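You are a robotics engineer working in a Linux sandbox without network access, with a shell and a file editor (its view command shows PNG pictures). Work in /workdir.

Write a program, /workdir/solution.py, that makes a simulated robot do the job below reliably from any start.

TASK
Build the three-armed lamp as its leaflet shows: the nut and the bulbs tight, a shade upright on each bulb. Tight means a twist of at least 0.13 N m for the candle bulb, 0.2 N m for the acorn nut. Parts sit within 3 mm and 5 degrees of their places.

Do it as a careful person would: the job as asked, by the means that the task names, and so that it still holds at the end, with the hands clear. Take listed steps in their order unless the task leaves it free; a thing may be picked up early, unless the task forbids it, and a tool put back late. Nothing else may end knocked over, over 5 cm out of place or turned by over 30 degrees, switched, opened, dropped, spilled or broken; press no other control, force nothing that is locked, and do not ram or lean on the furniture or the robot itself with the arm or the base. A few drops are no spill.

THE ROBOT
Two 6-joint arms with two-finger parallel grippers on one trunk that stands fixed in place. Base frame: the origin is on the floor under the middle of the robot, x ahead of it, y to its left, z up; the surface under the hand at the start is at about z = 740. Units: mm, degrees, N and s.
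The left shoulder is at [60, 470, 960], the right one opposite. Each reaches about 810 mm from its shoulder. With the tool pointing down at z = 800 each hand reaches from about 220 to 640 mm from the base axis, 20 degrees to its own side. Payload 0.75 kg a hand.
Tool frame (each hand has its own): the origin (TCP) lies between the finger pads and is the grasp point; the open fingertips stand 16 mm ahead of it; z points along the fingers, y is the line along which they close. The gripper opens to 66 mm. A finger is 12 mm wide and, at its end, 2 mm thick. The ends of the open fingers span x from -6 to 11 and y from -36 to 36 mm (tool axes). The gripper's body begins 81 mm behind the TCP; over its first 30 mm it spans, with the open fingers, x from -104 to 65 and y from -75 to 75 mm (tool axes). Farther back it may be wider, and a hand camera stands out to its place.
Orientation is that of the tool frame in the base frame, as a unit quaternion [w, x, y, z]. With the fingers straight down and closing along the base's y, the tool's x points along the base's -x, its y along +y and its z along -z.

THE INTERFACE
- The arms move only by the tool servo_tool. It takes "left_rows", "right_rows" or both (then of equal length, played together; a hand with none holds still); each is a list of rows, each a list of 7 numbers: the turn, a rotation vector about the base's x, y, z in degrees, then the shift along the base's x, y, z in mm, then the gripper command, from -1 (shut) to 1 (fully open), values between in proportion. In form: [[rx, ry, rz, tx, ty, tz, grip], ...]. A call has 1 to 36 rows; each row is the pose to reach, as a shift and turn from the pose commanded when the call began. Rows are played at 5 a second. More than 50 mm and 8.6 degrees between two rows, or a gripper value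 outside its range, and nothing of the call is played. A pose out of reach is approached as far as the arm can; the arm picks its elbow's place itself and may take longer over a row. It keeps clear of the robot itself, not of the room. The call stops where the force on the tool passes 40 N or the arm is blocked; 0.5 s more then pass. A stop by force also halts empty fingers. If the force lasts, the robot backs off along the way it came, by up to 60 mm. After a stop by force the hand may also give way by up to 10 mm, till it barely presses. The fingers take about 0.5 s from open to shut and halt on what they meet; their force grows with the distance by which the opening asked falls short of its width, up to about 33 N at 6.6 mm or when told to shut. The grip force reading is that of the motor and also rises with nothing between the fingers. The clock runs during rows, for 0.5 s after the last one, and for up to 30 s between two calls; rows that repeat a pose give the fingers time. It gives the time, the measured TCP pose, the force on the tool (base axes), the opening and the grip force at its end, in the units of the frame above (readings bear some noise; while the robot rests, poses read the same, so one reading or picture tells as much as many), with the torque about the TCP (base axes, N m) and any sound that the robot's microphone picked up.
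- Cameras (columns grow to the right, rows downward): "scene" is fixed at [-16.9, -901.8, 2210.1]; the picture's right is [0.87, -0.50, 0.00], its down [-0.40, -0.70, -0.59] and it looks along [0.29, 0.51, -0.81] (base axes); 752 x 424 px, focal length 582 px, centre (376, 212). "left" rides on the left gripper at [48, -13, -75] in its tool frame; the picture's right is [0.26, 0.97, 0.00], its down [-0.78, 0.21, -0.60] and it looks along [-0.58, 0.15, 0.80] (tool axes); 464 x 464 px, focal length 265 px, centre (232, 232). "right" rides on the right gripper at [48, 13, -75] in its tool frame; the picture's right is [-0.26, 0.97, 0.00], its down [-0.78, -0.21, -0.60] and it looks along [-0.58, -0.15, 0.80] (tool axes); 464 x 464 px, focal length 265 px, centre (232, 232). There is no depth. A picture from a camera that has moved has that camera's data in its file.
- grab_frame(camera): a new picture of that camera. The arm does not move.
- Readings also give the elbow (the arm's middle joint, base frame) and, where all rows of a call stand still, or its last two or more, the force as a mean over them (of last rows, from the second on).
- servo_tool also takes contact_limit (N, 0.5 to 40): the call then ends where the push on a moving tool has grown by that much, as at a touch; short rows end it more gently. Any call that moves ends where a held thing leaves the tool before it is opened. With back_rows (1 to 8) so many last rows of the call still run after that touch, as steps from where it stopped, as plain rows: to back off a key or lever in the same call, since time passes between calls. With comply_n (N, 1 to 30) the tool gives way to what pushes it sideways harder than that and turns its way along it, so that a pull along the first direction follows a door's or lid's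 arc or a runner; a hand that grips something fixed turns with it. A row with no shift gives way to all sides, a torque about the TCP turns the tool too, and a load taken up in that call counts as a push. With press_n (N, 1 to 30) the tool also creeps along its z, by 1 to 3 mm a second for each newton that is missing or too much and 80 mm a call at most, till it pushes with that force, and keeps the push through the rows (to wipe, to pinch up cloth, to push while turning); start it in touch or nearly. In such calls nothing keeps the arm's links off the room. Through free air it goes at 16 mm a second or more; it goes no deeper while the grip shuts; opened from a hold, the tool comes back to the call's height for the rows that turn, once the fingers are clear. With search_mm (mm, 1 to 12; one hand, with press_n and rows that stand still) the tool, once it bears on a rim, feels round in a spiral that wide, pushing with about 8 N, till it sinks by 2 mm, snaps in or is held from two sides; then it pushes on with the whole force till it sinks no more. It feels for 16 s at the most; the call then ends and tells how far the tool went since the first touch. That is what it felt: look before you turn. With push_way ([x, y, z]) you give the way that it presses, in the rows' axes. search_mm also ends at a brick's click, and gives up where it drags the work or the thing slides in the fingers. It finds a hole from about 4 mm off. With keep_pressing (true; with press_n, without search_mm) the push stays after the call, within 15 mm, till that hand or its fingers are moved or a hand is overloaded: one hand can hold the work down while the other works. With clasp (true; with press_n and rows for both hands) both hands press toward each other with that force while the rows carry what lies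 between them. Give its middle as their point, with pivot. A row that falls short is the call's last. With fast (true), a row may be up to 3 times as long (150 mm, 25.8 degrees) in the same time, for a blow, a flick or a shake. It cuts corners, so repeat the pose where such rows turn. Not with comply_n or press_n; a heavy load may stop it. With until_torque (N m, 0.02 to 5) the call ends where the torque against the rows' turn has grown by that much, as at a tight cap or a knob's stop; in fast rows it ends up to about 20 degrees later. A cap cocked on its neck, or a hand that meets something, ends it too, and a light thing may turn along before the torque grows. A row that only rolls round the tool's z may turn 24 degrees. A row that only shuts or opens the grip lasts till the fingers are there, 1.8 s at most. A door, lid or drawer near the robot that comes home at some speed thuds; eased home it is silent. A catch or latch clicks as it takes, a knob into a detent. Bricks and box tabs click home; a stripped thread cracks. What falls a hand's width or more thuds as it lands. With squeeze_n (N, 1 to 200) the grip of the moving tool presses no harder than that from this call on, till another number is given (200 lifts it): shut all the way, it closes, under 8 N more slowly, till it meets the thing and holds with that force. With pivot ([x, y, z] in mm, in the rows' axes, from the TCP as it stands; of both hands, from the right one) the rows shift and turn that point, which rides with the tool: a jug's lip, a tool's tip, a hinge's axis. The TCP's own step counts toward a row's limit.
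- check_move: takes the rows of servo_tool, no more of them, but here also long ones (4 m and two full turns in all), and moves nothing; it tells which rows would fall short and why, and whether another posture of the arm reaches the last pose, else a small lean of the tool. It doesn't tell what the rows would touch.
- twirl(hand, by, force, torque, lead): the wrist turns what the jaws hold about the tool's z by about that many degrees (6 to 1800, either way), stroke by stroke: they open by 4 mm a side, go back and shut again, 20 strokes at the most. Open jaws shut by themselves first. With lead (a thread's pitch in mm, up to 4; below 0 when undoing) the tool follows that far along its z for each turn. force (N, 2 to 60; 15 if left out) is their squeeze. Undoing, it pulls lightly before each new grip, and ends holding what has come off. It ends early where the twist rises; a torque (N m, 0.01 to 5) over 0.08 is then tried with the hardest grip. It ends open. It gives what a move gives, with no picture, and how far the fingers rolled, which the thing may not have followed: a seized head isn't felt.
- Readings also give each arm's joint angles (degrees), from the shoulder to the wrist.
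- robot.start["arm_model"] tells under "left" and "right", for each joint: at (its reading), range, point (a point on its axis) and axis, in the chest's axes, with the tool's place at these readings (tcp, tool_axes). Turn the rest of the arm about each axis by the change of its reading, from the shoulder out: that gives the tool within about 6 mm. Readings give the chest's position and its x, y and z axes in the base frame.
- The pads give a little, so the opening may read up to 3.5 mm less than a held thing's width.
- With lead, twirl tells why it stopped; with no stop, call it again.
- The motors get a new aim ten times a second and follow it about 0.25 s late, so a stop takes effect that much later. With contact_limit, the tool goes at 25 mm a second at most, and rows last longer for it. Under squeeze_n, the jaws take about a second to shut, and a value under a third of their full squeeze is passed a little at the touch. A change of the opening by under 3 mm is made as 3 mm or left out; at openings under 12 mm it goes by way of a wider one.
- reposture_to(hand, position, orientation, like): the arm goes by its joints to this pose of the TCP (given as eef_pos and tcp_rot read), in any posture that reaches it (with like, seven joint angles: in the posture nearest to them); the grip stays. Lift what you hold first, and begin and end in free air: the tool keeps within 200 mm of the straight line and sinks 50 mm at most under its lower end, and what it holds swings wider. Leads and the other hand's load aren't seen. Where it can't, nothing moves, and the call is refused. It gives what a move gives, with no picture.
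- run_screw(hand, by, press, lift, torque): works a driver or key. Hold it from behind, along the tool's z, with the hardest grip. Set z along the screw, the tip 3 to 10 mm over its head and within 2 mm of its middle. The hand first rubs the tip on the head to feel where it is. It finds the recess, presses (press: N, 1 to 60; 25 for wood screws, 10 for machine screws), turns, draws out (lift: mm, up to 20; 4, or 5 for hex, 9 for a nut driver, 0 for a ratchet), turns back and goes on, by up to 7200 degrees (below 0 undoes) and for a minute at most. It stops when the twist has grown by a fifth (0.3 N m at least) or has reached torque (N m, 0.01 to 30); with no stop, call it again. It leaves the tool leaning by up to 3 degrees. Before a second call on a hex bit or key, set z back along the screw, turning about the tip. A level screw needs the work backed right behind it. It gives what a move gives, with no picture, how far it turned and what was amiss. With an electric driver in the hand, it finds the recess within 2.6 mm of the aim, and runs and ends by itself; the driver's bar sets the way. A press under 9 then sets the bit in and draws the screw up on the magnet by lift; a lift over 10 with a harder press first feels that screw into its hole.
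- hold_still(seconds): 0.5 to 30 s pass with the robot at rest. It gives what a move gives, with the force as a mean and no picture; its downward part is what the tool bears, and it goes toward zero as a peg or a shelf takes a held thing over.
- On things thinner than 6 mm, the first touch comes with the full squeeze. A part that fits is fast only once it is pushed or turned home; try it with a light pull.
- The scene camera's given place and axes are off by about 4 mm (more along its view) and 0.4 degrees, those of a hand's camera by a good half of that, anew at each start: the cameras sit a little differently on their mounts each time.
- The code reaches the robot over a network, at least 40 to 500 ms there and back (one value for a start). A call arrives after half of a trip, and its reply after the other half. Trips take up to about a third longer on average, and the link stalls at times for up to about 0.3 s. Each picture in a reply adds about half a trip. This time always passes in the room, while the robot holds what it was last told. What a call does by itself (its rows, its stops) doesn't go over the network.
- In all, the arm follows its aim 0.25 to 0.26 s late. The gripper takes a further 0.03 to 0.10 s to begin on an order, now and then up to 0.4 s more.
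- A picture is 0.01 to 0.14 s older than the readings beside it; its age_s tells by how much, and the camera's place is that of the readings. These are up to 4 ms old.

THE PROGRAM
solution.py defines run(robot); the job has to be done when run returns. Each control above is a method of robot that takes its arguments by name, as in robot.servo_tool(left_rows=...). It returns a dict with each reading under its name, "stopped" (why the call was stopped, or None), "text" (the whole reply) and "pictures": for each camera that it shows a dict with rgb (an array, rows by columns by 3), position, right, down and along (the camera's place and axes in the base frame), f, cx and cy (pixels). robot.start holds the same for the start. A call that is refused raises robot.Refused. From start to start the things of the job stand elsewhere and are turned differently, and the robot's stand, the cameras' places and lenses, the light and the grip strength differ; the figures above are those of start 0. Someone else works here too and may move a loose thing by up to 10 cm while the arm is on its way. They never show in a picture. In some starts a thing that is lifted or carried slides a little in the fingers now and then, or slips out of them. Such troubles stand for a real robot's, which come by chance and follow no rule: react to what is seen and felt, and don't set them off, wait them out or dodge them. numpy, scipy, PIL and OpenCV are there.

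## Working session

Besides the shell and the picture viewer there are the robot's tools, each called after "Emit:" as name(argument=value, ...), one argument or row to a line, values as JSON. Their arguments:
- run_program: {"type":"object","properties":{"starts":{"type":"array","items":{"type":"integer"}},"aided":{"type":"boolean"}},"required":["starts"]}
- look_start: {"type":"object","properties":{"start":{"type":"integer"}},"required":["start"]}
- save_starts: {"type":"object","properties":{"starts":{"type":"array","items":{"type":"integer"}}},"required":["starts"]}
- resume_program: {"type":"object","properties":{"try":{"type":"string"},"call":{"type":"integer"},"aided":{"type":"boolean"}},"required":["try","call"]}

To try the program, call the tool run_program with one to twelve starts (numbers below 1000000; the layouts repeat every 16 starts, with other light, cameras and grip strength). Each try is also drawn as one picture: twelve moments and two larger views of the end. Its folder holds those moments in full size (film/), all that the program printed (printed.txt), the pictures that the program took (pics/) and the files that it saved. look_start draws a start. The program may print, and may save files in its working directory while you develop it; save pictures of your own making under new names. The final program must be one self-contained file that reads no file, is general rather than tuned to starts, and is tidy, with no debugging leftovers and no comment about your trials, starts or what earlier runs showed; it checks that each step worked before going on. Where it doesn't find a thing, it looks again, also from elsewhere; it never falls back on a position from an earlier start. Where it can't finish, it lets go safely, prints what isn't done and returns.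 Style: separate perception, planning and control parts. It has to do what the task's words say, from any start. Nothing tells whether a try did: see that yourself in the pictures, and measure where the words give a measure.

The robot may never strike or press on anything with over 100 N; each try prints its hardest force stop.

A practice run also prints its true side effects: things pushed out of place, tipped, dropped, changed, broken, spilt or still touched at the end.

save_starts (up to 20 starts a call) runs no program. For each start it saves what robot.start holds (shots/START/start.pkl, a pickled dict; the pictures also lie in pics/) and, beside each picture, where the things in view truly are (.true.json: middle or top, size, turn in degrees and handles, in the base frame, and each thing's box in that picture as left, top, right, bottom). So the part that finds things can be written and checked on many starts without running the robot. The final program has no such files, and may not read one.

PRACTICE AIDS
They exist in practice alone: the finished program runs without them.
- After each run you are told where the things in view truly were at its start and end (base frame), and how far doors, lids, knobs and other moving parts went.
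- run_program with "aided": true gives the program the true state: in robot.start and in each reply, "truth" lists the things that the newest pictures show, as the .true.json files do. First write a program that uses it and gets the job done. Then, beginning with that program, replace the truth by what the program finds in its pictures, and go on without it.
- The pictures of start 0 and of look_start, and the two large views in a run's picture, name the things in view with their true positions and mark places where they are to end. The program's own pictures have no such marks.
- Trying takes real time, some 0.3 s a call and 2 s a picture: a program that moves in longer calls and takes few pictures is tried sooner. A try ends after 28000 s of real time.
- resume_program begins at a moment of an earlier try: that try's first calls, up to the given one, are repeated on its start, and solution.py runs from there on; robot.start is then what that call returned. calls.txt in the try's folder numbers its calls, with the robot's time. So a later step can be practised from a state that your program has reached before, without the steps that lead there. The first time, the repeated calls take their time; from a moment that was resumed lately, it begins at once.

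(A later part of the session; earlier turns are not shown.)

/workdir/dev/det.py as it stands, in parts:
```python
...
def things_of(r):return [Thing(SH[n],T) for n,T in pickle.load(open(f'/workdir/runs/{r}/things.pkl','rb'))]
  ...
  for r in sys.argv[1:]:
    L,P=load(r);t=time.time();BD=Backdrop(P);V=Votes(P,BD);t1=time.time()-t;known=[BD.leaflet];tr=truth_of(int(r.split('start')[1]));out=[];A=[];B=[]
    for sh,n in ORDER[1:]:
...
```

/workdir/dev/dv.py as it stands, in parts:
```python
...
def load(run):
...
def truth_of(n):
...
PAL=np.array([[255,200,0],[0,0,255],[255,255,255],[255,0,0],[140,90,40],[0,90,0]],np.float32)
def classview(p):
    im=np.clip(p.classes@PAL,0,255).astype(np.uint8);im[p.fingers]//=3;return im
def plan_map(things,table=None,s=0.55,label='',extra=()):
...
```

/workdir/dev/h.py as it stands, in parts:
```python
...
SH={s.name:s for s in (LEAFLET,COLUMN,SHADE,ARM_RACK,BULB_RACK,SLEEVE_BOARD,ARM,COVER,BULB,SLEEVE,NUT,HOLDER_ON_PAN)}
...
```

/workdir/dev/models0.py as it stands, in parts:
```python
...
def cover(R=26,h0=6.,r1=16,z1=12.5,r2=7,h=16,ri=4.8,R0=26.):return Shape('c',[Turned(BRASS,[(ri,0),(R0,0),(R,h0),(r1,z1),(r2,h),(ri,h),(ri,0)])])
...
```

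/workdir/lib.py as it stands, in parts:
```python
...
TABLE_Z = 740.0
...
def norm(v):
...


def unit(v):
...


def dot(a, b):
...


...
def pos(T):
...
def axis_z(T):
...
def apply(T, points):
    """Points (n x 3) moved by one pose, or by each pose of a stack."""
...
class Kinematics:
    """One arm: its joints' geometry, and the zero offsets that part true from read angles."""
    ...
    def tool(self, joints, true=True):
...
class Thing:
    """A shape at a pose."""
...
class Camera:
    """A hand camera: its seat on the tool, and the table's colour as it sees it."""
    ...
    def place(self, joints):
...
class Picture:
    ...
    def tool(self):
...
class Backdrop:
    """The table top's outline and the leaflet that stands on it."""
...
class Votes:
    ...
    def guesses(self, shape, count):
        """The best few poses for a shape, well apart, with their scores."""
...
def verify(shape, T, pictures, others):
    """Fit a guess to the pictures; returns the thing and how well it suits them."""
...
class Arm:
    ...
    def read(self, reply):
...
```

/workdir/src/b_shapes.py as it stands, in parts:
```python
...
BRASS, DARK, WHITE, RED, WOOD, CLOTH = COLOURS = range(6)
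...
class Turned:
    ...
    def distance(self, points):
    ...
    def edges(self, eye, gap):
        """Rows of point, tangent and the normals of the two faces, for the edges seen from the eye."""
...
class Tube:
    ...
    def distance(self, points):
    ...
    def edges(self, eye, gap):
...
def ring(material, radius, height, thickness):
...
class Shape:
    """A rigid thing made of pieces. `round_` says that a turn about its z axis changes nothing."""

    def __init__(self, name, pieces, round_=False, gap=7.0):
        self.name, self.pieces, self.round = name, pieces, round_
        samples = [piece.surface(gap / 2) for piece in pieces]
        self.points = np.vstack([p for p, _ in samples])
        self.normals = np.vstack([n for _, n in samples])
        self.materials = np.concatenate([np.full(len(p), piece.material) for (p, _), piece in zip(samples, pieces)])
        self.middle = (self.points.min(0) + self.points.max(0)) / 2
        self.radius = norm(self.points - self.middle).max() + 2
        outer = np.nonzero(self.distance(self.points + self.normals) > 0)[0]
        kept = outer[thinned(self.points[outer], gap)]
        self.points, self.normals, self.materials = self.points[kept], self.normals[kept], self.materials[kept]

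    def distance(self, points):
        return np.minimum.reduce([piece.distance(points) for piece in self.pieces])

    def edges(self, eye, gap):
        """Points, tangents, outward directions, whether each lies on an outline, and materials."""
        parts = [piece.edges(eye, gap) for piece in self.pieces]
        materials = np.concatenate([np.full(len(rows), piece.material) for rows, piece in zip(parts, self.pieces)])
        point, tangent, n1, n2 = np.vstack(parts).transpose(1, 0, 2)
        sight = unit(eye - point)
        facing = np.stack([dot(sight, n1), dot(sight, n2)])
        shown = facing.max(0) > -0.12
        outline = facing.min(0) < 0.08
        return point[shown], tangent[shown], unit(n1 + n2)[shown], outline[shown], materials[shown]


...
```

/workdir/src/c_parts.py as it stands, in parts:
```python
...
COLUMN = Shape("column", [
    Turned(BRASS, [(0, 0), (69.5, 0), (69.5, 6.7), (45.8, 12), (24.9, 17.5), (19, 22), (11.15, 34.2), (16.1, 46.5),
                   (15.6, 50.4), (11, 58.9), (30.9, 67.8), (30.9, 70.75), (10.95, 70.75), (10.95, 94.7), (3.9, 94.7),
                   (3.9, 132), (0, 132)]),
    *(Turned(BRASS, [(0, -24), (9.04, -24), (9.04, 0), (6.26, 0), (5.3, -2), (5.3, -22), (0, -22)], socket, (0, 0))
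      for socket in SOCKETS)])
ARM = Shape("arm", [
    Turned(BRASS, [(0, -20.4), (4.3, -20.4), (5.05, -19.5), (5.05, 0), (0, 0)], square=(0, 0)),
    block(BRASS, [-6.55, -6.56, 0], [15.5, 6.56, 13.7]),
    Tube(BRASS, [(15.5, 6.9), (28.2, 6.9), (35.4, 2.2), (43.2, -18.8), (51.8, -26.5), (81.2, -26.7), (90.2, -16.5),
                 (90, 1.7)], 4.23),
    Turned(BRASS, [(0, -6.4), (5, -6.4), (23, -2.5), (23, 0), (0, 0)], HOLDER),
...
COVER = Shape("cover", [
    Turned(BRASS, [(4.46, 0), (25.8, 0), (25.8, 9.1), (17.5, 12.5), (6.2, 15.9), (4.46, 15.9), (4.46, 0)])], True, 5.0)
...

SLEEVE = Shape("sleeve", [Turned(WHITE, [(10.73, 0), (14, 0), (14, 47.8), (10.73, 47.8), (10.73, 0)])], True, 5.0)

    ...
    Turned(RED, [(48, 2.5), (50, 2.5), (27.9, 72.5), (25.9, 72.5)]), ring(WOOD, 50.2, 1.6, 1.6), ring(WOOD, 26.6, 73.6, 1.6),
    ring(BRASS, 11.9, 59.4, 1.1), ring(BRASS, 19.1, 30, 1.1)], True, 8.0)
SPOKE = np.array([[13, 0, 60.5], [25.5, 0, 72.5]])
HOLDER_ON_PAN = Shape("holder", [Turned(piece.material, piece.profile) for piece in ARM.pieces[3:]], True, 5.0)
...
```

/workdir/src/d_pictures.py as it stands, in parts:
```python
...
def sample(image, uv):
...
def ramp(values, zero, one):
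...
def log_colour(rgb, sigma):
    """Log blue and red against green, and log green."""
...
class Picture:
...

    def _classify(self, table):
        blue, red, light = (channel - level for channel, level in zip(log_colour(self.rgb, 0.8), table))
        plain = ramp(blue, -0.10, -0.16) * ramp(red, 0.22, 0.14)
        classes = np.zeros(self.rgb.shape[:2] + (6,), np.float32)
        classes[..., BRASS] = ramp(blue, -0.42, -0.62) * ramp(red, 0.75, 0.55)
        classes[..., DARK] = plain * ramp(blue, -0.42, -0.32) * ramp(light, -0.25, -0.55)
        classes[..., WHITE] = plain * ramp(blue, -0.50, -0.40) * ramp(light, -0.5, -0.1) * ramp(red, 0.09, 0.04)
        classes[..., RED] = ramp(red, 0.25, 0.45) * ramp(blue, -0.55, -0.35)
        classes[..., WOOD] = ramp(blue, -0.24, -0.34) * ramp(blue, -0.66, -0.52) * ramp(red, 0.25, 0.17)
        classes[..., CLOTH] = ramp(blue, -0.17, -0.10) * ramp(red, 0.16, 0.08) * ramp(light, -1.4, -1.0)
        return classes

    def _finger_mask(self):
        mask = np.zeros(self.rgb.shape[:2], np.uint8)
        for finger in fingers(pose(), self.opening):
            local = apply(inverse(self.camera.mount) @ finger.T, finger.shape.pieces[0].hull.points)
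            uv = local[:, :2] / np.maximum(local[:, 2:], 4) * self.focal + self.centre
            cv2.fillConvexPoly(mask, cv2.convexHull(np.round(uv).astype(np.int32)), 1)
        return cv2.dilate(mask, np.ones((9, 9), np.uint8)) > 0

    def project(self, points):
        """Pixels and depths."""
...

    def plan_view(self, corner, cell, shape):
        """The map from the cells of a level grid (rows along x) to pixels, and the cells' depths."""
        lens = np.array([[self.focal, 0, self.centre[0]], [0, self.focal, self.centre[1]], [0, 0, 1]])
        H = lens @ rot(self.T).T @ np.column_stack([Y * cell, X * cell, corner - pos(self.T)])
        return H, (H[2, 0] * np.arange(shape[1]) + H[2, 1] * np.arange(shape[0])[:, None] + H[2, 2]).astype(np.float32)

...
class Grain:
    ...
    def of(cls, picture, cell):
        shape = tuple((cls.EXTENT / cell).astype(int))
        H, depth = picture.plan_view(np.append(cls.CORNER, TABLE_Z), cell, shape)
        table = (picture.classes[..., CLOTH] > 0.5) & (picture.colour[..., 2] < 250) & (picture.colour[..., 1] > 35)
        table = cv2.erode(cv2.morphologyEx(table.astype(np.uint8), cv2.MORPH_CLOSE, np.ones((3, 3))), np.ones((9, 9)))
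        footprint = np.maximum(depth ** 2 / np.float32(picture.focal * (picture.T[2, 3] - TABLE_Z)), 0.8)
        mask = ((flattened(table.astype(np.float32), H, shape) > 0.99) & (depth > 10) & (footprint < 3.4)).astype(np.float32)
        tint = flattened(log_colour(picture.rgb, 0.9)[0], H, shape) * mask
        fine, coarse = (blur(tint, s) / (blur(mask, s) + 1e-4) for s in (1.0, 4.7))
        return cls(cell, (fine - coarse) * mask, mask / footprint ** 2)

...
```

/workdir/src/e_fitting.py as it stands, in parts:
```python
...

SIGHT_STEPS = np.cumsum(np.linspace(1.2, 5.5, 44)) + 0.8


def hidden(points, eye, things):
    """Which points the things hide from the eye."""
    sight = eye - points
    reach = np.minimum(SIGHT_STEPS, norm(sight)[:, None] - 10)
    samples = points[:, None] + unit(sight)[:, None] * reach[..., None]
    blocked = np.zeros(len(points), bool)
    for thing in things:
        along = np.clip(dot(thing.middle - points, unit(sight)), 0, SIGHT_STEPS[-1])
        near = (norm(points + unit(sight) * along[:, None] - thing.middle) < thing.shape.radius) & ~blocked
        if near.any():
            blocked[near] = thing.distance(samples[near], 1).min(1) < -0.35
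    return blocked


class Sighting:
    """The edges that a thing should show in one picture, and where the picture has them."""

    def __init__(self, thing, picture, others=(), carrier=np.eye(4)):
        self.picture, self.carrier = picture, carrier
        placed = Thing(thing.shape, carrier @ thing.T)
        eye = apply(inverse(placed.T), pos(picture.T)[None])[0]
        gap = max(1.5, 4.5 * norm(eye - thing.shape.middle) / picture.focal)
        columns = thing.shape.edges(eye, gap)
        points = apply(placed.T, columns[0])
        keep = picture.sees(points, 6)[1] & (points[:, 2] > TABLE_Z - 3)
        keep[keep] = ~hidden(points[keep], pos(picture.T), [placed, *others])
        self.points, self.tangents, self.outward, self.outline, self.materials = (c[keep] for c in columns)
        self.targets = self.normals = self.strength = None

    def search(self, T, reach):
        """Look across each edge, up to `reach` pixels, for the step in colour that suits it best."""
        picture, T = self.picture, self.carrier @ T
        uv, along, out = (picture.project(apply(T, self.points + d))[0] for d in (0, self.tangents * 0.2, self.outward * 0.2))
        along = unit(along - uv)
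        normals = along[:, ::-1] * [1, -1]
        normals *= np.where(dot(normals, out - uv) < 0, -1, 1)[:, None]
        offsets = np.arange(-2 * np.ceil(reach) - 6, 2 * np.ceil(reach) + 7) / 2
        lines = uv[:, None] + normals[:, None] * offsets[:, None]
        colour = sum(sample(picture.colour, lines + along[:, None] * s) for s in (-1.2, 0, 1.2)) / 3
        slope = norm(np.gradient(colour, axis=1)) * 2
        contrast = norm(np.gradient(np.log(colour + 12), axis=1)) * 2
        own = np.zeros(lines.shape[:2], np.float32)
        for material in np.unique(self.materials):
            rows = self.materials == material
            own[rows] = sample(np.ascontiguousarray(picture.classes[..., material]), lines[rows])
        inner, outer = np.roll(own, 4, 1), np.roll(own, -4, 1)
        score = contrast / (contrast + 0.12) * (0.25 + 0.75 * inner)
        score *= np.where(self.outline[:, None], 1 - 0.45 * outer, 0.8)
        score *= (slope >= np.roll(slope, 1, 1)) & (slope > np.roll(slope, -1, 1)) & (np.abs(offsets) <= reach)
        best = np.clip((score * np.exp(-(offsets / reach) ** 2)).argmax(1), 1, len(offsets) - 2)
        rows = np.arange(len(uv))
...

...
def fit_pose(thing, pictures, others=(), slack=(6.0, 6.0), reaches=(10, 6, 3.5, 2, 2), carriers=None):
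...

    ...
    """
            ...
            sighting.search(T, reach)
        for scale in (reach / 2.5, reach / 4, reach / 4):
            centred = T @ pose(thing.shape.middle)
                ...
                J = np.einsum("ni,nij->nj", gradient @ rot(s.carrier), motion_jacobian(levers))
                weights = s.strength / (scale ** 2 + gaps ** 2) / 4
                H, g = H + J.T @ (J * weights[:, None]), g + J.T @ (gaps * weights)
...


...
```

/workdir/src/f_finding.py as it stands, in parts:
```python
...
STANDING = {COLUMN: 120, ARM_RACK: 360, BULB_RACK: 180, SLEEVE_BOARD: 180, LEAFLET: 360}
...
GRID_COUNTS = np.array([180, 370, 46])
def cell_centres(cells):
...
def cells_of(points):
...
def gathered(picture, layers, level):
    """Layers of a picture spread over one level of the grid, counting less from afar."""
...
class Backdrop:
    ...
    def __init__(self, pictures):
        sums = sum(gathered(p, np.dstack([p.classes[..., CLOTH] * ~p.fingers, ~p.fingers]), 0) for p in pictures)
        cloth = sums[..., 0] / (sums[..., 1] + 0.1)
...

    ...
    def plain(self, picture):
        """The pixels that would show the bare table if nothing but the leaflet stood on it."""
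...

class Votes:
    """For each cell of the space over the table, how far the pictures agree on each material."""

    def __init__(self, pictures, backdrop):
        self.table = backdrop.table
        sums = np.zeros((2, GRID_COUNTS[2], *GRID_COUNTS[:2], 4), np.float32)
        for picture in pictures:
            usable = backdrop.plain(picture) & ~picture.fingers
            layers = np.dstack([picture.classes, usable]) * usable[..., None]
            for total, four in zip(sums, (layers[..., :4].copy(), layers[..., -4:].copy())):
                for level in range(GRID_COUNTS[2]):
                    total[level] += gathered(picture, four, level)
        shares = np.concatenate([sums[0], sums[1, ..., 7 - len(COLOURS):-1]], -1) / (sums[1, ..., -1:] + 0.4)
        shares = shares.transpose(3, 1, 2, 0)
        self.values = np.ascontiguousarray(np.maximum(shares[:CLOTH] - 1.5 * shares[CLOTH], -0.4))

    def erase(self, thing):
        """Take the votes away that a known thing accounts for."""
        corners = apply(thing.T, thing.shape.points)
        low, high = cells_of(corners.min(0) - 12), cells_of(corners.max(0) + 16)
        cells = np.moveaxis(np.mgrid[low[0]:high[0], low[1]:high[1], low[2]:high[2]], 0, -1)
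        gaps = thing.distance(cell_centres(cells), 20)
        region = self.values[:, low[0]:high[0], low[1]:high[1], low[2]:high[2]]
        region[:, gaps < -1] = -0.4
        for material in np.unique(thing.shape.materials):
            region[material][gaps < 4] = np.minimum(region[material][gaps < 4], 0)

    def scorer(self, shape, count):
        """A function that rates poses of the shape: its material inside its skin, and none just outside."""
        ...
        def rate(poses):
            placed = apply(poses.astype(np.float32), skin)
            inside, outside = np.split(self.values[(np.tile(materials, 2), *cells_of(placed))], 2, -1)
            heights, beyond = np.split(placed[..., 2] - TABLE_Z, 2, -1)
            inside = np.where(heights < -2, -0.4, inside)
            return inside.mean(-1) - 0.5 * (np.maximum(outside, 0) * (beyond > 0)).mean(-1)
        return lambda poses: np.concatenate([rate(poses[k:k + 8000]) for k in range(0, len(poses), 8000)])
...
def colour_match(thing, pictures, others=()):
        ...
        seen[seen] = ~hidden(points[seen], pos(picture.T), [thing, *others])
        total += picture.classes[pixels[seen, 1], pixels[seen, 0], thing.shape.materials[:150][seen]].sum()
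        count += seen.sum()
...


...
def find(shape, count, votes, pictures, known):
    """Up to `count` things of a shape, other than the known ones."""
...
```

View /workdir/v/a.png

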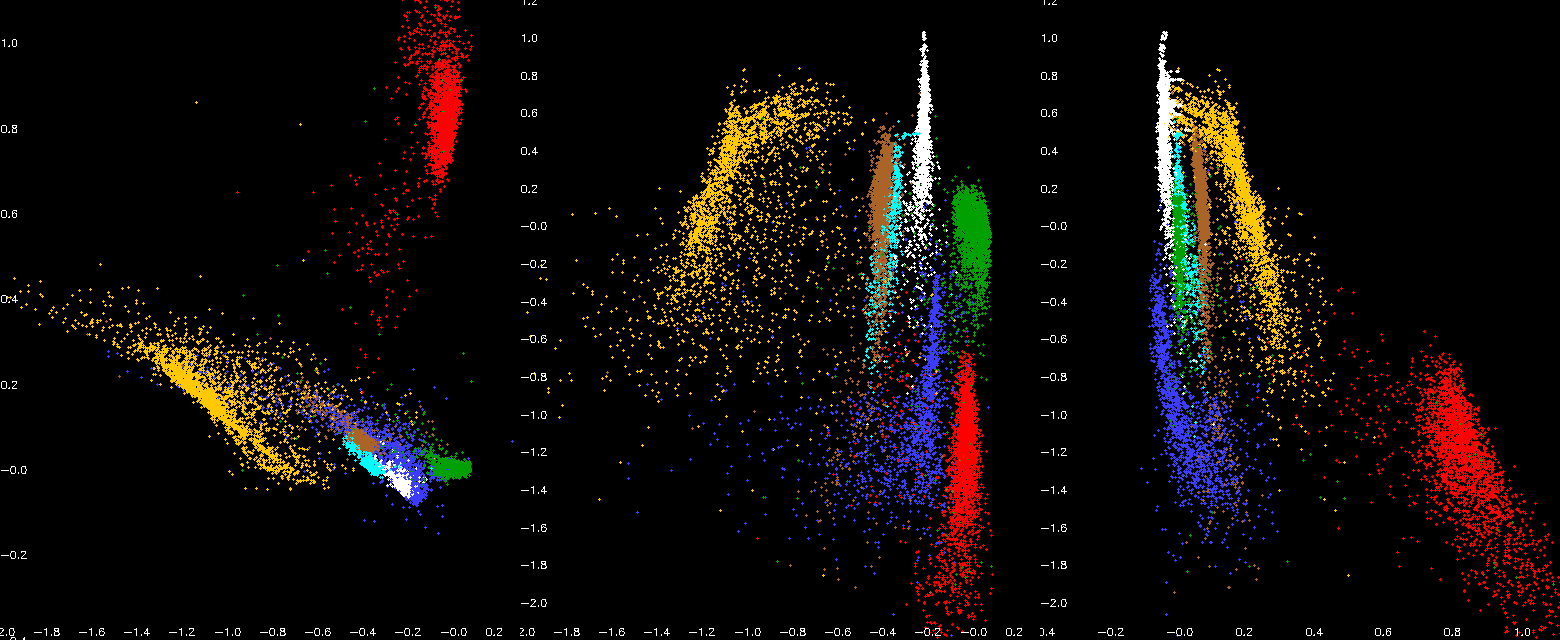

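```bash
cd /workdir && python - <<'EOF'
import re
def sub(path,a,b,count=1):
    s=open(path).read();assert a in s,(path,a[:60]);open(path,'w').write(s.replace(a,b,count))
p='src/d_pictures.py'
s=open(p).read()
i=s.index('    def _classify');j=s.index('    def _finger_mask')
s=s[:i]+'''    def _classify(self, table):
        """For each material a layer that tells, from 0 to 255, how well each pixel's colour suits it."""
        blue, red, light = (channel - level for channel, level in zip(log_colour(self.rgb, 0.8), table))
        warm = red + blue / 3
        pale = ramp(blue, -0.09, -0.15) * ramp(blue, -0.68, -0.52) * ramp(red, 0.26, 0.16)
        layers = {BRASS: ramp(blue, -0.52, -0.72) * ramp(red, 0.7, 0.5) * ramp(light, -1.6, -1.1),
                  DARK: pale * ramp(light - blue, -0.05, -0.4),
                  WHITE: pale * ramp(light + blue, -1.3, -0.7) * ramp(light - 2 * blue, 0.0, 0.25) * ramp(warm, -0.055, -0.09),
                  RED: ramp(red, 0.25, 0.45) * ramp(blue, -0.55, -0.35),
                  WOOD: pale * ramp(blue, -0.26, -0.34) * ramp(warm, -0.11, -0.08),
                  CLOTH: ramp(blue, -0.17, -0.10) * ramp(red, 0.16, 0.08) * ramp(light, -1.4, -1.0)}
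        return np.array([layers[material] * 255 for material in COLOURS], np.uint8)

'''+s[j:]
s=s.replace("(picture.classes[..., CLOTH] > 0.5)","(picture.classes[CLOTH] > 127)")
s=s.replace('''    def plan_view(self''','''    def cover(self, things):
        """For each material, the pixels on which the things have it, hidden or not."""
        layers = np.zeros(self.classes.shape, np.uint8)
        for thing in things:
            uv, depth = self.project(apply(thing.T, thing.shape.points))
            radii = (0.7 * thing.shape.gap * self.focal / np.maximum(depth, 30) + 1.5).astype(int)
            near = (depth > 30) & (np.abs(uv - self.centre).max(1) < self.centre[0] + radii)
            for (u, v), radius, material in zip(uv[near].round().astype(int).tolist(), radii[near].tolist(), thing.shape.materials[near]):
                cv2.circle(layers[material], (u, v), radius, 1, -1)
        return layers

    def plan_view(self''')
open(p,'w').write(s)

sub('src/b_shapes.py','''    """A rigid thing made of pieces. `round_` says that a turn about its z axis changes nothing."""

    def __init__(self, name, pieces, round_=False, gap=7.0):
        self.name, self.pieces, self.round = name, pieces, round_''','''    """A rigid thing made of pieces, with points `gap` apart on its skin.

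    `round_` says that a turn about its z axis changes nothing; `wall` is how thin its walls are.
    """

    def __init__(self, name, pieces, round_=False, gap=7.0, wall=3.5):
        self.name, self.pieces, self.round, self.gap, self.wall = name, pieces, round_, gap, wall''')
sub('src/c_parts.py',"ring(BRASS, 19.1, 30, 1.1)], True, 8.0)","ring(BRASS, 19.1, 30, 1.1)], True, 8.0, 1.2)")
sub('src/c_parts.py',"(10.73, 0)])], True, 5.0)","(10.73, 0)])], True, 5.0, 2.2)")
p='src/e_fitting.py'
s=open(p).read()
i=s.index('SIGHT_STEPS =');j=s.index('class Sighting')
s=s[:i]+'''def hidden(points, eye, things):
    """Which points the things hide from the eye."""
    ways, lengths = unit(eye - points), norm(eye - points)
    blocked = np.zeros(len(points), bool)
    for thing in things:
        along = dot(thing.middle - points, ways)
        half = np.sqrt(np.maximum(thing.shape.radius ** 2 - norm(thing.middle - points) ** 2 + along ** 2, 0))
        first, last = np.maximum(along - half, 2), np.minimum(along + half, lengths - 10)
        near = (first < last) & ~blocked
        if near.any():
            steps = np.linspace(first[near], last[near], int((last - first)[near].max() / thing.shape.wall) + 2).T
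            blocked[near] = thing.distance(points[near, None] + ways[near, None] * steps[..., None], 1).min(1) < -0.35
    return blocked


'''+s[j:]
s=s.replace('''        gap = max(1.5, 4.5 * norm(eye - thing.shape.middle) / picture.focal)
        columns = thing.shape.edges(eye, gap)''','''        self.scale = picture.focal / norm(eye - thing.shape.middle)
        columns = thing.shape.edges(eye, max(1.5, 4.5 / self.scale))''')
s=s.replace("self.targets = self.normals = self.strength = None","self.reach = self.targets = self.normals = self.strength = None")
s=s.replace('''        """Look across each edge, up to `reach` pixels, for the step in colour that suits it best."""
        picture, T = self.picture, self.carrier @ T
''','''        """Look across each edge for the step in colour that suits it best: `reach` pixels far, more if close by."""
        picture, T = self.picture, self.carrier @ T
        reach = self.reach = 2 + (reach - 2) * np.clip(self.scale, 1, 3)
''')
s=s.replace("own[rows] = sample(np.ascontiguousarray(picture.classes[..., material]), lines[rows])","own[rows] = sample(picture.classes[material], lines[rows]) / 255")
s=s.replace("for scale in (reach / 2.5, reach / 4, reach / 4):","for narrowing in (2.5, 4, 4):")
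s=s.replace("weights = s.strength / (scale ** 2 + gaps ** 2) / 4","weights = s.strength / ((s.reach / narrowing) ** 2 + gaps ** 2) / 4")
open(p,'w').write(s)

p='src/f_finding.py'
s=open(p).read()
s=s.replace("np.dstack([p.classes[..., CLOTH] * ~p.fingers, ~p.fingers])","np.dstack([p.classes[CLOTH] / np.float32(255) * ~p.fingers, ~p.fingers])")
s=s.replace("total += picture.classes[pixels[seen, 1], pixels[seen, 0], thing.shape.materials[:150][seen]].sum()","total += picture.classes[thing.shape.materials[:150][seen], pixels[seen, 1], pixels[seen, 0]].sum() / 255")
i=s.index('class Votes');j=s.index('    def erase')
s=s[:i]+'''class Votes:
    """For each cell of the space over the table, how far the pictures agree on a material that no known thing explains."""

    def __init__(self, pictures, backdrop, known):
        self.table = backdrop.table
        stacks = []
        for picture in pictures:
            fresh = 1 - (picture.cover(known) * picture.classes).max(0) / np.float32(255)
            weights = np.where(backdrop.plain(picture), 1, 0.25) * ~picture.fingers
            layers = np.dstack([*picture.classes[:CLOTH] * fresh, picture.classes[CLOTH], 75 + 180 * fresh]) * weights[..., None]
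            stacks.append([np.ascontiguousarray(four, np.uint8) for four in (layers[..., :4], layers[..., -4:])])
        self.values = np.zeros((CLOTH, *GRID_COUNTS), np.float16)
        for level in range(GRID_COUNTS[2]):
            low, high = (sum(gathered(p, stack[k], level) for p, stack in zip(pictures, stacks)) for k in (0, 1))
            shares = (np.dstack([low, high[..., 1]]) - 1.5 * high[..., 2:3]) / (high[..., 3:] + 100)
            self.values[..., level] = np.maximum(shares, -0.4).transpose(2, 0, 1)
        self.support = np.full(GRID_COUNTS[:2], TABLE_Z, np.float32)
        for thing in known:
            self.erase(thing)

'''+s[j:]
s=s.replace('''        region[:, gaps < -1] = -0.4
''','''        region[:, gaps < -1] = -0.4
        if thing.shape in STANDING:
            tops = np.where(gaps < 3, cell_centres(cells)[..., 2], TABLE_Z).max(2)
            np.maximum.at(self.support, (cells[..., 0, 0], cells[..., 0, 1]), tops)
''')
s=s.replace('''            inside, outside = np.split(self.values[(np.tile(materials, 2), *cells_of(placed))], 2, -1)
''','''            cells = cells_of(placed)
            inside, outside = np.split(self.values[(np.tile(materials, 2), *cells)].astype(np.float32), 2, -1)
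            afloat = (placed[..., 2] - self.support[cells[0], cells[1]]).min(-1) * (shape is not HOLDER_ON_PAN)
''')
s=s.replace("return inside.mean(-1) - 0.5 * (np.maximum(outside, 0) * (beyond > 0)).mean(-1)","return inside.mean(-1) - 0.5 * (np.maximum(outside, 0) * (beyond > 0)).mean(-1) - 0.4 * ramp(afloat, 3, 20)")
open(p,'w').write(s)
sub('dev/dv.py',"np.clip(p.classes@PAL,0,255)","np.clip(p.classes.transpose(1,2,0)/255@PAL,0,255)")
sub('dev/det.py',"V=Votes(P,BD);t1=time.time()-t;known=[BD.leaflet];","known=[BD.leaflet];t1=0;")
sub('dev/det.py',"        f=find(","        if sh in (COLUMN,ARM,COVER,SLEEVE):t2=time.time();V=Votes(P,BD,known);t1+=time.time()-t2\n        f=find(")
EOF
./build.sh; time ./par.sh det
```

```text
0 7/19s [715. -34. 742.] col: 0.87 sha: 0.65 0.63 0.62 arm: 0.75 bul: 0.91 sle: 0.90 arm: 0.78 0.73 0.70 cov: 0.93 bul: 0.86 0.85 0.82 sle: 0.82 0.82 0.82 nut: 0.75
1 7/24s [721. -47. 741.] col: 0.81 sha: 0.63 0.62 0.59 arm: 0.69 bul: 0.89 sle: 0.90 arm: 0.74 0.62 MISSING cov: 0.89 bul: 0.76 0.75 0.74 sle: 0.64 0.63 0.53 nut: 0.76
2 7/28s [649.  13. 742.] col: 0.82 sha: 0.61 0.61 0.58 arm: 0.59 bul: 0.82 sle: 0.90 arm: 0.78 0.70 MISSING cov: 0.89 bul: 0.84 0.81 0.76 sle: 0.88 0.86 0.81 nut: 0.53/540!
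3 7/19s [754.  59. 741.] col: 0.85 sha: 0.65 0.63 0.63 arm: 0.81 bul: 0.93 sle: 0.89 arm: 0.75 0.65 0.61 cov: 0.85 bul: 0.84 0.78 0.73 sle: 0.76 0.75 MISSING nut: 0.72
5 7/23s [730.  79. 741.] col: 0.80 sha: 0.57 0.57 0.54 arm: 0.68 bul: 0.92 sle: 0.84 arm: 0.77 0.77 0.75 cov: 0.85 bul: 0.75 0.72 0.70 sle: 0.80 0.79 0.70 nut: 0.74
6 7/18s [747. 109. 740.] col: 0.89 sha: 0.66 0.65/13! 0.61 arm: 0.75 bul: 0.93 sle: 0.91 arm: 0.80 0.76 0.73 cov: 0.92 bul: 0.88 0.86 0.81 sle: 0.92 0.89 0.78 nut: 0.77
7 7/22s [751.   9. 741.] col: 0.80 sha: 0.52 0.51 0.51 arm: 0.79 bul: 0.90 sle: 0.66 arm: 0.66 0.66 0.63 cov: 0.75 bul: 0.84 0.82 0.79 sle: 0.84 0.83 0.81 nut: 0.63
8 7/24s [697. 104. 741.] col: 0.78 sha: 0.60 0.58 0.57 arm: 0.57 bul: 0.81 sle: 0.90 arm: 0.73 0.69 0.61 cov: 0.85 bul: 0.83 0.81 0.74 sle: 0.83 0.80 0.77 nut: 0.64
9 8/24s [681.  27. 741.] col: 0.82 sha: 0.60 0.57 0.57 arm: 0.68 bul: 0.79 sle: 0.90 arm: 0.69 0.67 0.65 cov: 0.88 bul: 0.76 0.76 0.69 sle: 0.82 0.76 0.71 nut: 0.77
10 7/25s [732. 139. 740.] col: 0.81 sha: 0.53 0.51 0.51/13! arm: 0.78 bul: 0.89 sle: 0.86 arm: 0.60 0.60 0.50 cov: 0.85 bul: 0.77 0.76 0.74 sle: 0.91 0.78 0.75 nut: 0.61
11 7/23s [710. 122. 740.] col: 0.80 sha: 0.57 0.57 0.56 arm: 0.69 bul: 0.80 sle: 0.84 arm: 0.71 0.64 0.63 cov: 0.90 bul: 0.83 0.80 0.76 sle: 0.86 0.83 0.81 nut: 0.75
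12 7/24s [655.   3. 742.] col: 0.76 sha: 0.53 0.51 0.50 arm: 0.57 bul: 0.81 sle: 0.89 arm: 0.76 0.73 0.69 cov: 0.88 bul: 0.83 0.80 0.77 sle: 0.78 0.76 0.72 nut: 0.54
real	2m24.376s
user	4m26.992s
sys	0m7.920s
```

```bash
cd /workdir && cat > dev/why.py <<'EOF'
from dev.det import *
n,name=int(sys.argv[1]),sys.argv[2];r=f'006_start{n}';L,P=load(r);th=things_of(r);tr=truth_of(n);BD=Backdrop(P);sh=SH[name]
th=[t for t in th if t.shape in STANDING or min(norm(t.middle-x['centre']) for x in tr if x['name']==NAMES[t.shape.name])<14]
V=Votes(P,BD,th);c=[np.array(x['centre']) for x in tr if x['name']==NAMES[name] and min([norm(t.middle-x['centre']) for t in th if t.shape is sh],default=99)>15][0]
print(c,BD.table.distance(c[None]))
for T,s in V.guesses(HOLDER_ON_PAN if sh is ARM else sh,8):
    t,q=verify(HOLDER_ON_PAN if sh is ARM else sh,T,P,th);print(Thing(t.shape,T).middle,axis_z(T),round(s,2),'->',t.middle,axis_z(t.T),round(q,2))
i,j,k=cells_of(c);print(V.values[{'sleeve':WHITE,'bulb':WHITE}.get(name,BRASS),i-5:i+6,j-5:j+6,k].astype(float))
EOF
python -m dev.why 3 sleeve; python -m dev.why 2 nut | head -12;python -m dev.why 1 arm | head -9; python -m dev.why 2 arm | head -9
```

```text
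[ 300. -165.  764.] [-24.]
[ 848.13 -174.51  892.35] [-0.85  0.2   0.5 ] 0.33 -> [ 850.61 -169.88  889.32] [-0.85  0.16  0.51] 0.17
[ 858.89 -174.69  886.25] [ 0.88 -0.17 -0.44] 0.31 -> [ 857.96 -171.66  884.86] [ 0.89 -0.2  -0.4 ] 0.11
[871.67 121.76 873.2 ] [ 0.87 -0.08 -0.49] 0.33 -> [871.28 121.56 872.52] [ 0.88 -0.08 -0.47] 0.0
[ 860.06 -176.59  886.04] [-0.87  0.18  0.45] 0.31 -> [ 861.49 -174.78  884.78] [-0.91  0.14  0.39] 0.15
[ 845.23 -174.68  894.18] [ 0.85 -0.14 -0.5 ] 0.33 -> [ 846.31 -168.45  889.94] [ 0.85 -0.19 -0.49] 0.12
[869.67 120.63 872.7 ] [-0.88  0.03  0.48] 0.34 -> [869.67 120.63 872.7 ] [-0.88  0.03  0.48] 0.0
[ 835.56 -172.62  900.96] [ 0.86 -0.19 -0.47] 0.31 -> [ 837.98 -166.67  900.6 ] [ 0.86 -0.16 -0.48] 0.04
[ 831.02 -172.23  903.33] [-0.87  0.2   0.45] 0.32 -> [ 831.18 -168.52  902.15] [-0.86  0.29  0.41] 0.05
[[ 0.43  0.38  0.51  0.31  0.09 -0.24 -0.39 -0.4  -0.4  -0.4  -0.4 ]
 [-0.35  0.7   0.44  0.43  0.78  0.73  0.62 -0.09 -0.3  -0.4  -0.4 ]
 [ 0.55  0.78  0.41  0.41  0.41  0.37  0.71  0.27 -0.4  -0.4  -0.4 ]
 [ 0.61  0.79  0.4   0.31  0.38  0.4   0.46  0.51 -0.4  -0.4  -0.4 ]
 [ 0.55  0.8   0.11  0.16  0.17  0.4   0.52  0.57 -0.4  -0.4  -0.4 ]
 [ 0.19  0.81  0.42  0.17  0.19  0.4   0.7   0.3  -0.4  -0.4  -0.4 ]
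 [-0.36  0.64  0.83  0.7   0.64  0.69  0.55 -0.12 -0.4  -0.4  -0.4 ]
 [-0.4  -0.4  -0.4   0.23  0.29  0.1  -0.4  -0.38 -0.4  -0.4  -0.4 ]
 [-0.4  -0.4  -0.4  -0.4  -0.4  -0.4  -0.4  -0.4  -0.4  -0.4  -0.4 ]
 [-0.4  -0.4  -0.4  -0.4  -0.4  -0.4  -0.4  -0.4  -0.4  -0.4  -0.4 ]
 [-0.4  -0.4  -0.4  -0.4  -0.4  -0.4  -0.4  -0.4  -0.4  -0.4  -0.4 ]]
[ 414. -171.  753.] [-230.]
[ 415.88 -175.7   749.39] [ 0.41  0.34 -0.85] 0.61 -> [ 417.46 -176.58  747.53] [ 0.39  0.26 -0.89] 0.46
[ 415.25 -178.44  757.07] [ 0.21 -0.42  0.88] 0.69 -> [ 413.65 -177.36  757.57] [ 0.18 -0.46  0.87] 0.47
[480.   365.25 759.19] [-0.25  0.06 -0.97] 0.57 -> [483.01 364.2  759.4 ] [-0.1  -0.12 -0.99] 0.53
[481.83 368.08 765.66] [0.1  0.74 0.67] 0.55 -> [482.63 371.09 767.17] [0.03 0.77 0.64] 0.5
[ 410.04 -175.36  756.03] [-0.72  0.3   0.63] 0.6 -> [ 410.3  -173.15  755.69] [-0.64  0.53  0.56] 0.42
[480.   358.38 765.17] [-0.1  -0.74  0.67] 0.55 -> [478.91 353.54 767.16] [-0.24 -0.71  0.66] 0.51
[482.49 367.98 771.66] [ 0.13  0.38 -0.91] 0.53 -> [481.58 372.44 771.96] [ 0.08  0.45 -0.89] 0.44
[477.57 357.12 778.89] [-0.14 -0.34 -0.93] 0.54 -> [476.01 356.93 776.26] [-0.08 -0.42 -0.9 ] 0.49
[[-0.4  -0.4  -0.4  -0.4  -0.4  -0.4  -0.4  -0.4  -0.4  -0.4  -0.4 ]
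 [-0.4  -0.4  -0.4  -0.11  0.26  0.31  0.24 -0.01 -0.4  -0.4  -0.4 ]
 [-0.4   0.21  0.69  0.89  0.91  0.91  0.91  0.9   0.71 -0.03 -0.4 ]
[759. 443. 756.] [-117.]
[802.14 440.71 757.93] [ 0.5   0.85 -0.15] 0.27 -> [803.07 437.54 756.29] [ 0.57  0.77 -0.29] 0.62
[ 352.11 -591.79  912.  ] [0.17 0.05 0.98] 0.18 -> [ 353.43 -590.9   913.53] [0.05 0.01 1.  ] 0.1
[ 355.   -592.26  921.48] [-0.22 -0.01 -0.97] 0.19 -> [ 355.68 -592.21  920.22] [-0.15  0.05 -0.99] 0.26
[ 349.11 -592.21  901.27] [-0.97  0.   -0.25] 0.18 -> [ 348.43 -590.93  901.38] [-0.95 -0.1  -0.3 ] 0.09
[ 377.91 -571.73  916.79] [-0.87 -0.07 -0.49] 0.18 -> [ 377.15 -571.44  916.35] [-0.86 -0.11 -0.49] 0.09
[ 376.7  -587.99  914.42] [0.81 0.2  0.54] 0.18 -> [ 377.67 -586.01  914.51] [0.81 0.22 0.54] 0.12
[ 351.93 -586.55  914.58] [-0.4   0.72 -0.56] 0.17 -> [ 349.8  -587.54  917.81] [-0.42  0.77 -0.48] 0.19
[ 339.79 -592.09  900.18] [0.67 0.08 0.74] 0.17 -> [ 336.37 -590.89  899.16] [0.81 0.   0.58] 0.17
[489. 397. 763.] [-251.]
[ 173.47 -220.92  799.67] [0.27 0.38 0.88] 0.2 -> [ 173.21 -219.87  800.49] [0.25 0.36 0.9 ] 0.12
[ 174.11 -211.2   802.13] [0.24 0.61 0.76] 0.22 -> [ 173.79 -213.    801.71] [0.22 0.59 0.77] 0.11
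[ 174.99 -196.87  807.56] [0.04 0.99 0.17] 0.2 -> [ 176.89 -197.46  805.91] [-0.01  0.97  0.24] 0.09
[230.39  45.23 913.7 ] [0.28 0.23 0.93] 0.2 -> [231.09  44.49 913.89] [0.42 0.18 0.89] 0.2
[ 174.85 -195.55  804.67] [0.31 0.1  0.94] 0.2 -> [ 174.9  -194.97  803.78] [0.29 0.15 0.95] 0.12
[ 175.43 -216.62  802.59] [ 0.01 -1.   -0.08] 0.2 -> [ 175.12 -215.93  798.55] [ 0.02 -1.    0.03] 0.12
[ 173.83 -213.4   801.22] [0.1  0.95 0.29] 0.21 -> [ 175.07 -213.42  799.03] [0.05 0.98 0.21] 0.1
[ 172.1  -204.51  795.32] [ 0.26 -0.53  0.81] 0.2 -> [ 171.16 -203.52  792.84] [ 0.23 -0.5   0.84] 0.13
```

```bash
cd /workdir && cat > /tmp/tl.py <<'EOF'
from dev.det import *
for n in range(16):
    tr=truth_of(n)
    print(n,' | '.join(k+' '+' '.join(f"{t['tilt']}@{int(t['centre'][2]-740)}" for t in tr if t['name']==v) for k,v in NAMES.items() if k not in('column',)),'| col',[t['centre'][:2] for t in tr if t['name']=='lamp column'])
EOF
python /tmp/tl.py; python - <<'EOF'
from lib import *
S=np.array([[35,15,83,35,81,14],[42,5,99,14,68,74],[38,33,63,-23,49,156],[5,42,47,31,77,157],[-19,32,58,27,81,147],[-29,32,76,67,86,45],[40,-18,120,-19,90,-47],[8,-26,138,-21,69,-84]],float)
k=Kinematics('left');c=Camera('left',k)
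for q in S:
    T=c.place(q);print(pos(k.tool(q)).round(),pos(T).round(),axis_z(T).round(2),(pos(T)+axis_z(T)*(740-T[2,3])/T[2,2]).round())
EOF
```

```text
0 arm 4@43 1@65 60@24 | cover 0@8 | nut 90@13 | sleeve 0@24 0@24 0@24 | bulb 103@17 96@17 103@17 | shade 0@38 0@38 0@38 | col [[606.0, 124.0]]
1 arm 4@43 1@65 105@16 | cover 0@8 | nut 90@13 | sleeve 0@24 0@24 0@24 | bulb 103@17 103@17 103@17 | shade 0@38 0@38 0@38 | col [[505.0, 13.0]]
2 arm 1@65 1@65 123@23 | cover 0@8 | nut 90@13 | sleeve 0@24 0@24 0@24 | bulb 103@17 103@17 103@17 | shade 0@38 0@38 0@38 | col [[520.0, 12.0]]
3 arm 4@43 90@17 42@33 | cover 0@8 | nut 90@13 | sleeve 0@24 90@13 0@24 | bulb 103@17 96@17 103@17 | shade 0@38 0@38 0@38 | col [[591.0, 63.0]]
4 arm 105@16 4@43 62@23 | cover 0@8 | nut 90@13 | sleeve 0@24 0@24 | bulb 103@17 103@17 103@17 | shade 0@38 0@38 0@38 | col [[420.0, 50.0]]
5 arm 1@65 1@65 4@43 | cover 0@8 | nut 90@13 | sleeve 0@24 0@24 0@24 | bulb 103@17 103@17 103@17 | shade 0@38 0@38 0@38 | col [[466.0, 77.0]]
6 arm 5@60 4@43 105@31 | cover 0@8 | nut 90@13 | sleeve 0@24 0@24 0@24 | bulb 103@17 103@17 103@17 | shade 0@38 0@38 0@38 | col [[607.0, 159.0]]
7 arm 4@43 105@18 105@16 | cover 0@8 | nut 90@13 | sleeve 0@24 0@24 0@36 | bulb 103@17 103@17 103@17 | shade 0@38 0@38 0@38 | col [[611.0, 57.0]]
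8 arm 1@65 1@65 4@43 | cover 0@8 | nut 90@13 | sleeve 0@24 0@24 0@24 | bulb 103@17 103@17 103@17 | shade 0@38 0@38 0@38 | col [[487.0, 8.0]]
9 arm 4@43 79@18 80@28 | cover 0@8 | nut 90@13 | sleeve 0@24 0@24 0@24 | bulb 0@49 103@17 103@17 | shade 0@38 0@38 0@38 | col [[578.0, 5.0]]
10 arm 4@43 73@20 105@16 | cover 0@8 | nut 90@13 | sleeve 0@24 0@24 0@24 | bulb 103@17 103@17 103@17 | shade 0@38 0@38 0@38 | col [[463.0, 240.0]]
11 arm 4@43 60@24 104@26 | cover 0@8 | nut 90@13 | sleeve 0@24 0@24 0@24 | bulb 0@49 103@17 103@17 | shade 0@38 0@38 0@38 | col [[536.0, 32.0]]
12 arm 1@65 1@65 6@44 | cover 0@8 | nut 90@13 | sleeve 0@24 0@24 0@24 | bulb 103@17 103@17 103@17 | shade 0@38 0@38 0@38 | col [[463.0, -27.0]]
13 arm 81@27 4@43 4@59 | cover 0@8 | nut 90@13 | sleeve 0@24 0@24 | bulb 103@17 103@17 103@17 | shade 0@38 0@38 0@38 | col [[560.0, -120.0]]
14 arm 4@43 60@24 104@26 | cover 0@8 | nut 90@13 | sleeve 0@24 0@24 0@24 | bulb 103@17 103@17 103@17 | shade 0@38 0@38 0@38 | col [[574.0, -35.0]]
15 arm 88@23 105@32 77@19 | cover 0@8 | nut 90@13 | sleeve 0@24 0@24 0@24 | bulb 103@17 103@17 103@17 | shade 0@38 0@38 0@38 | col [[524.0, 113.0]]
[ 356.  125. 1028.] [ 331.  166. 1104.] [ 0.34 -0.44 -0.83] [478. -29. 740.]
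[332. 165. 989.] [ 304.  148. 1073.] [ 0.34  0.23 -0.91] [426. 234. 740.]
[591. 130. 996.] [ 562.  100. 1076.] [ 0.28  0.38 -0.88] [670. 244. 740.]
[642. 318. 982.] [ 674.  353. 1059.] [-0.41 -0.37 -0.83] [516. 214. 740.]
[ 600.  561. 1007.] [ 625.  595. 1087.] [-0.33 -0.36 -0.87] [492. 449. 740.]
[ 572.  544. 1012.] [ 541.  585. 1086.] [ 0.33 -0.41 -0.85] [677. 420. 740.]
[ 269.  380. 1017.] [ 250.  395. 1103.] [ 0.22 -0.23 -0.95] [334. 307. 740.]
[269. 508. 955.] [ 260.  530. 1042.] [ 0.1  -0.29 -0.95] [292. 436. 740.]
```

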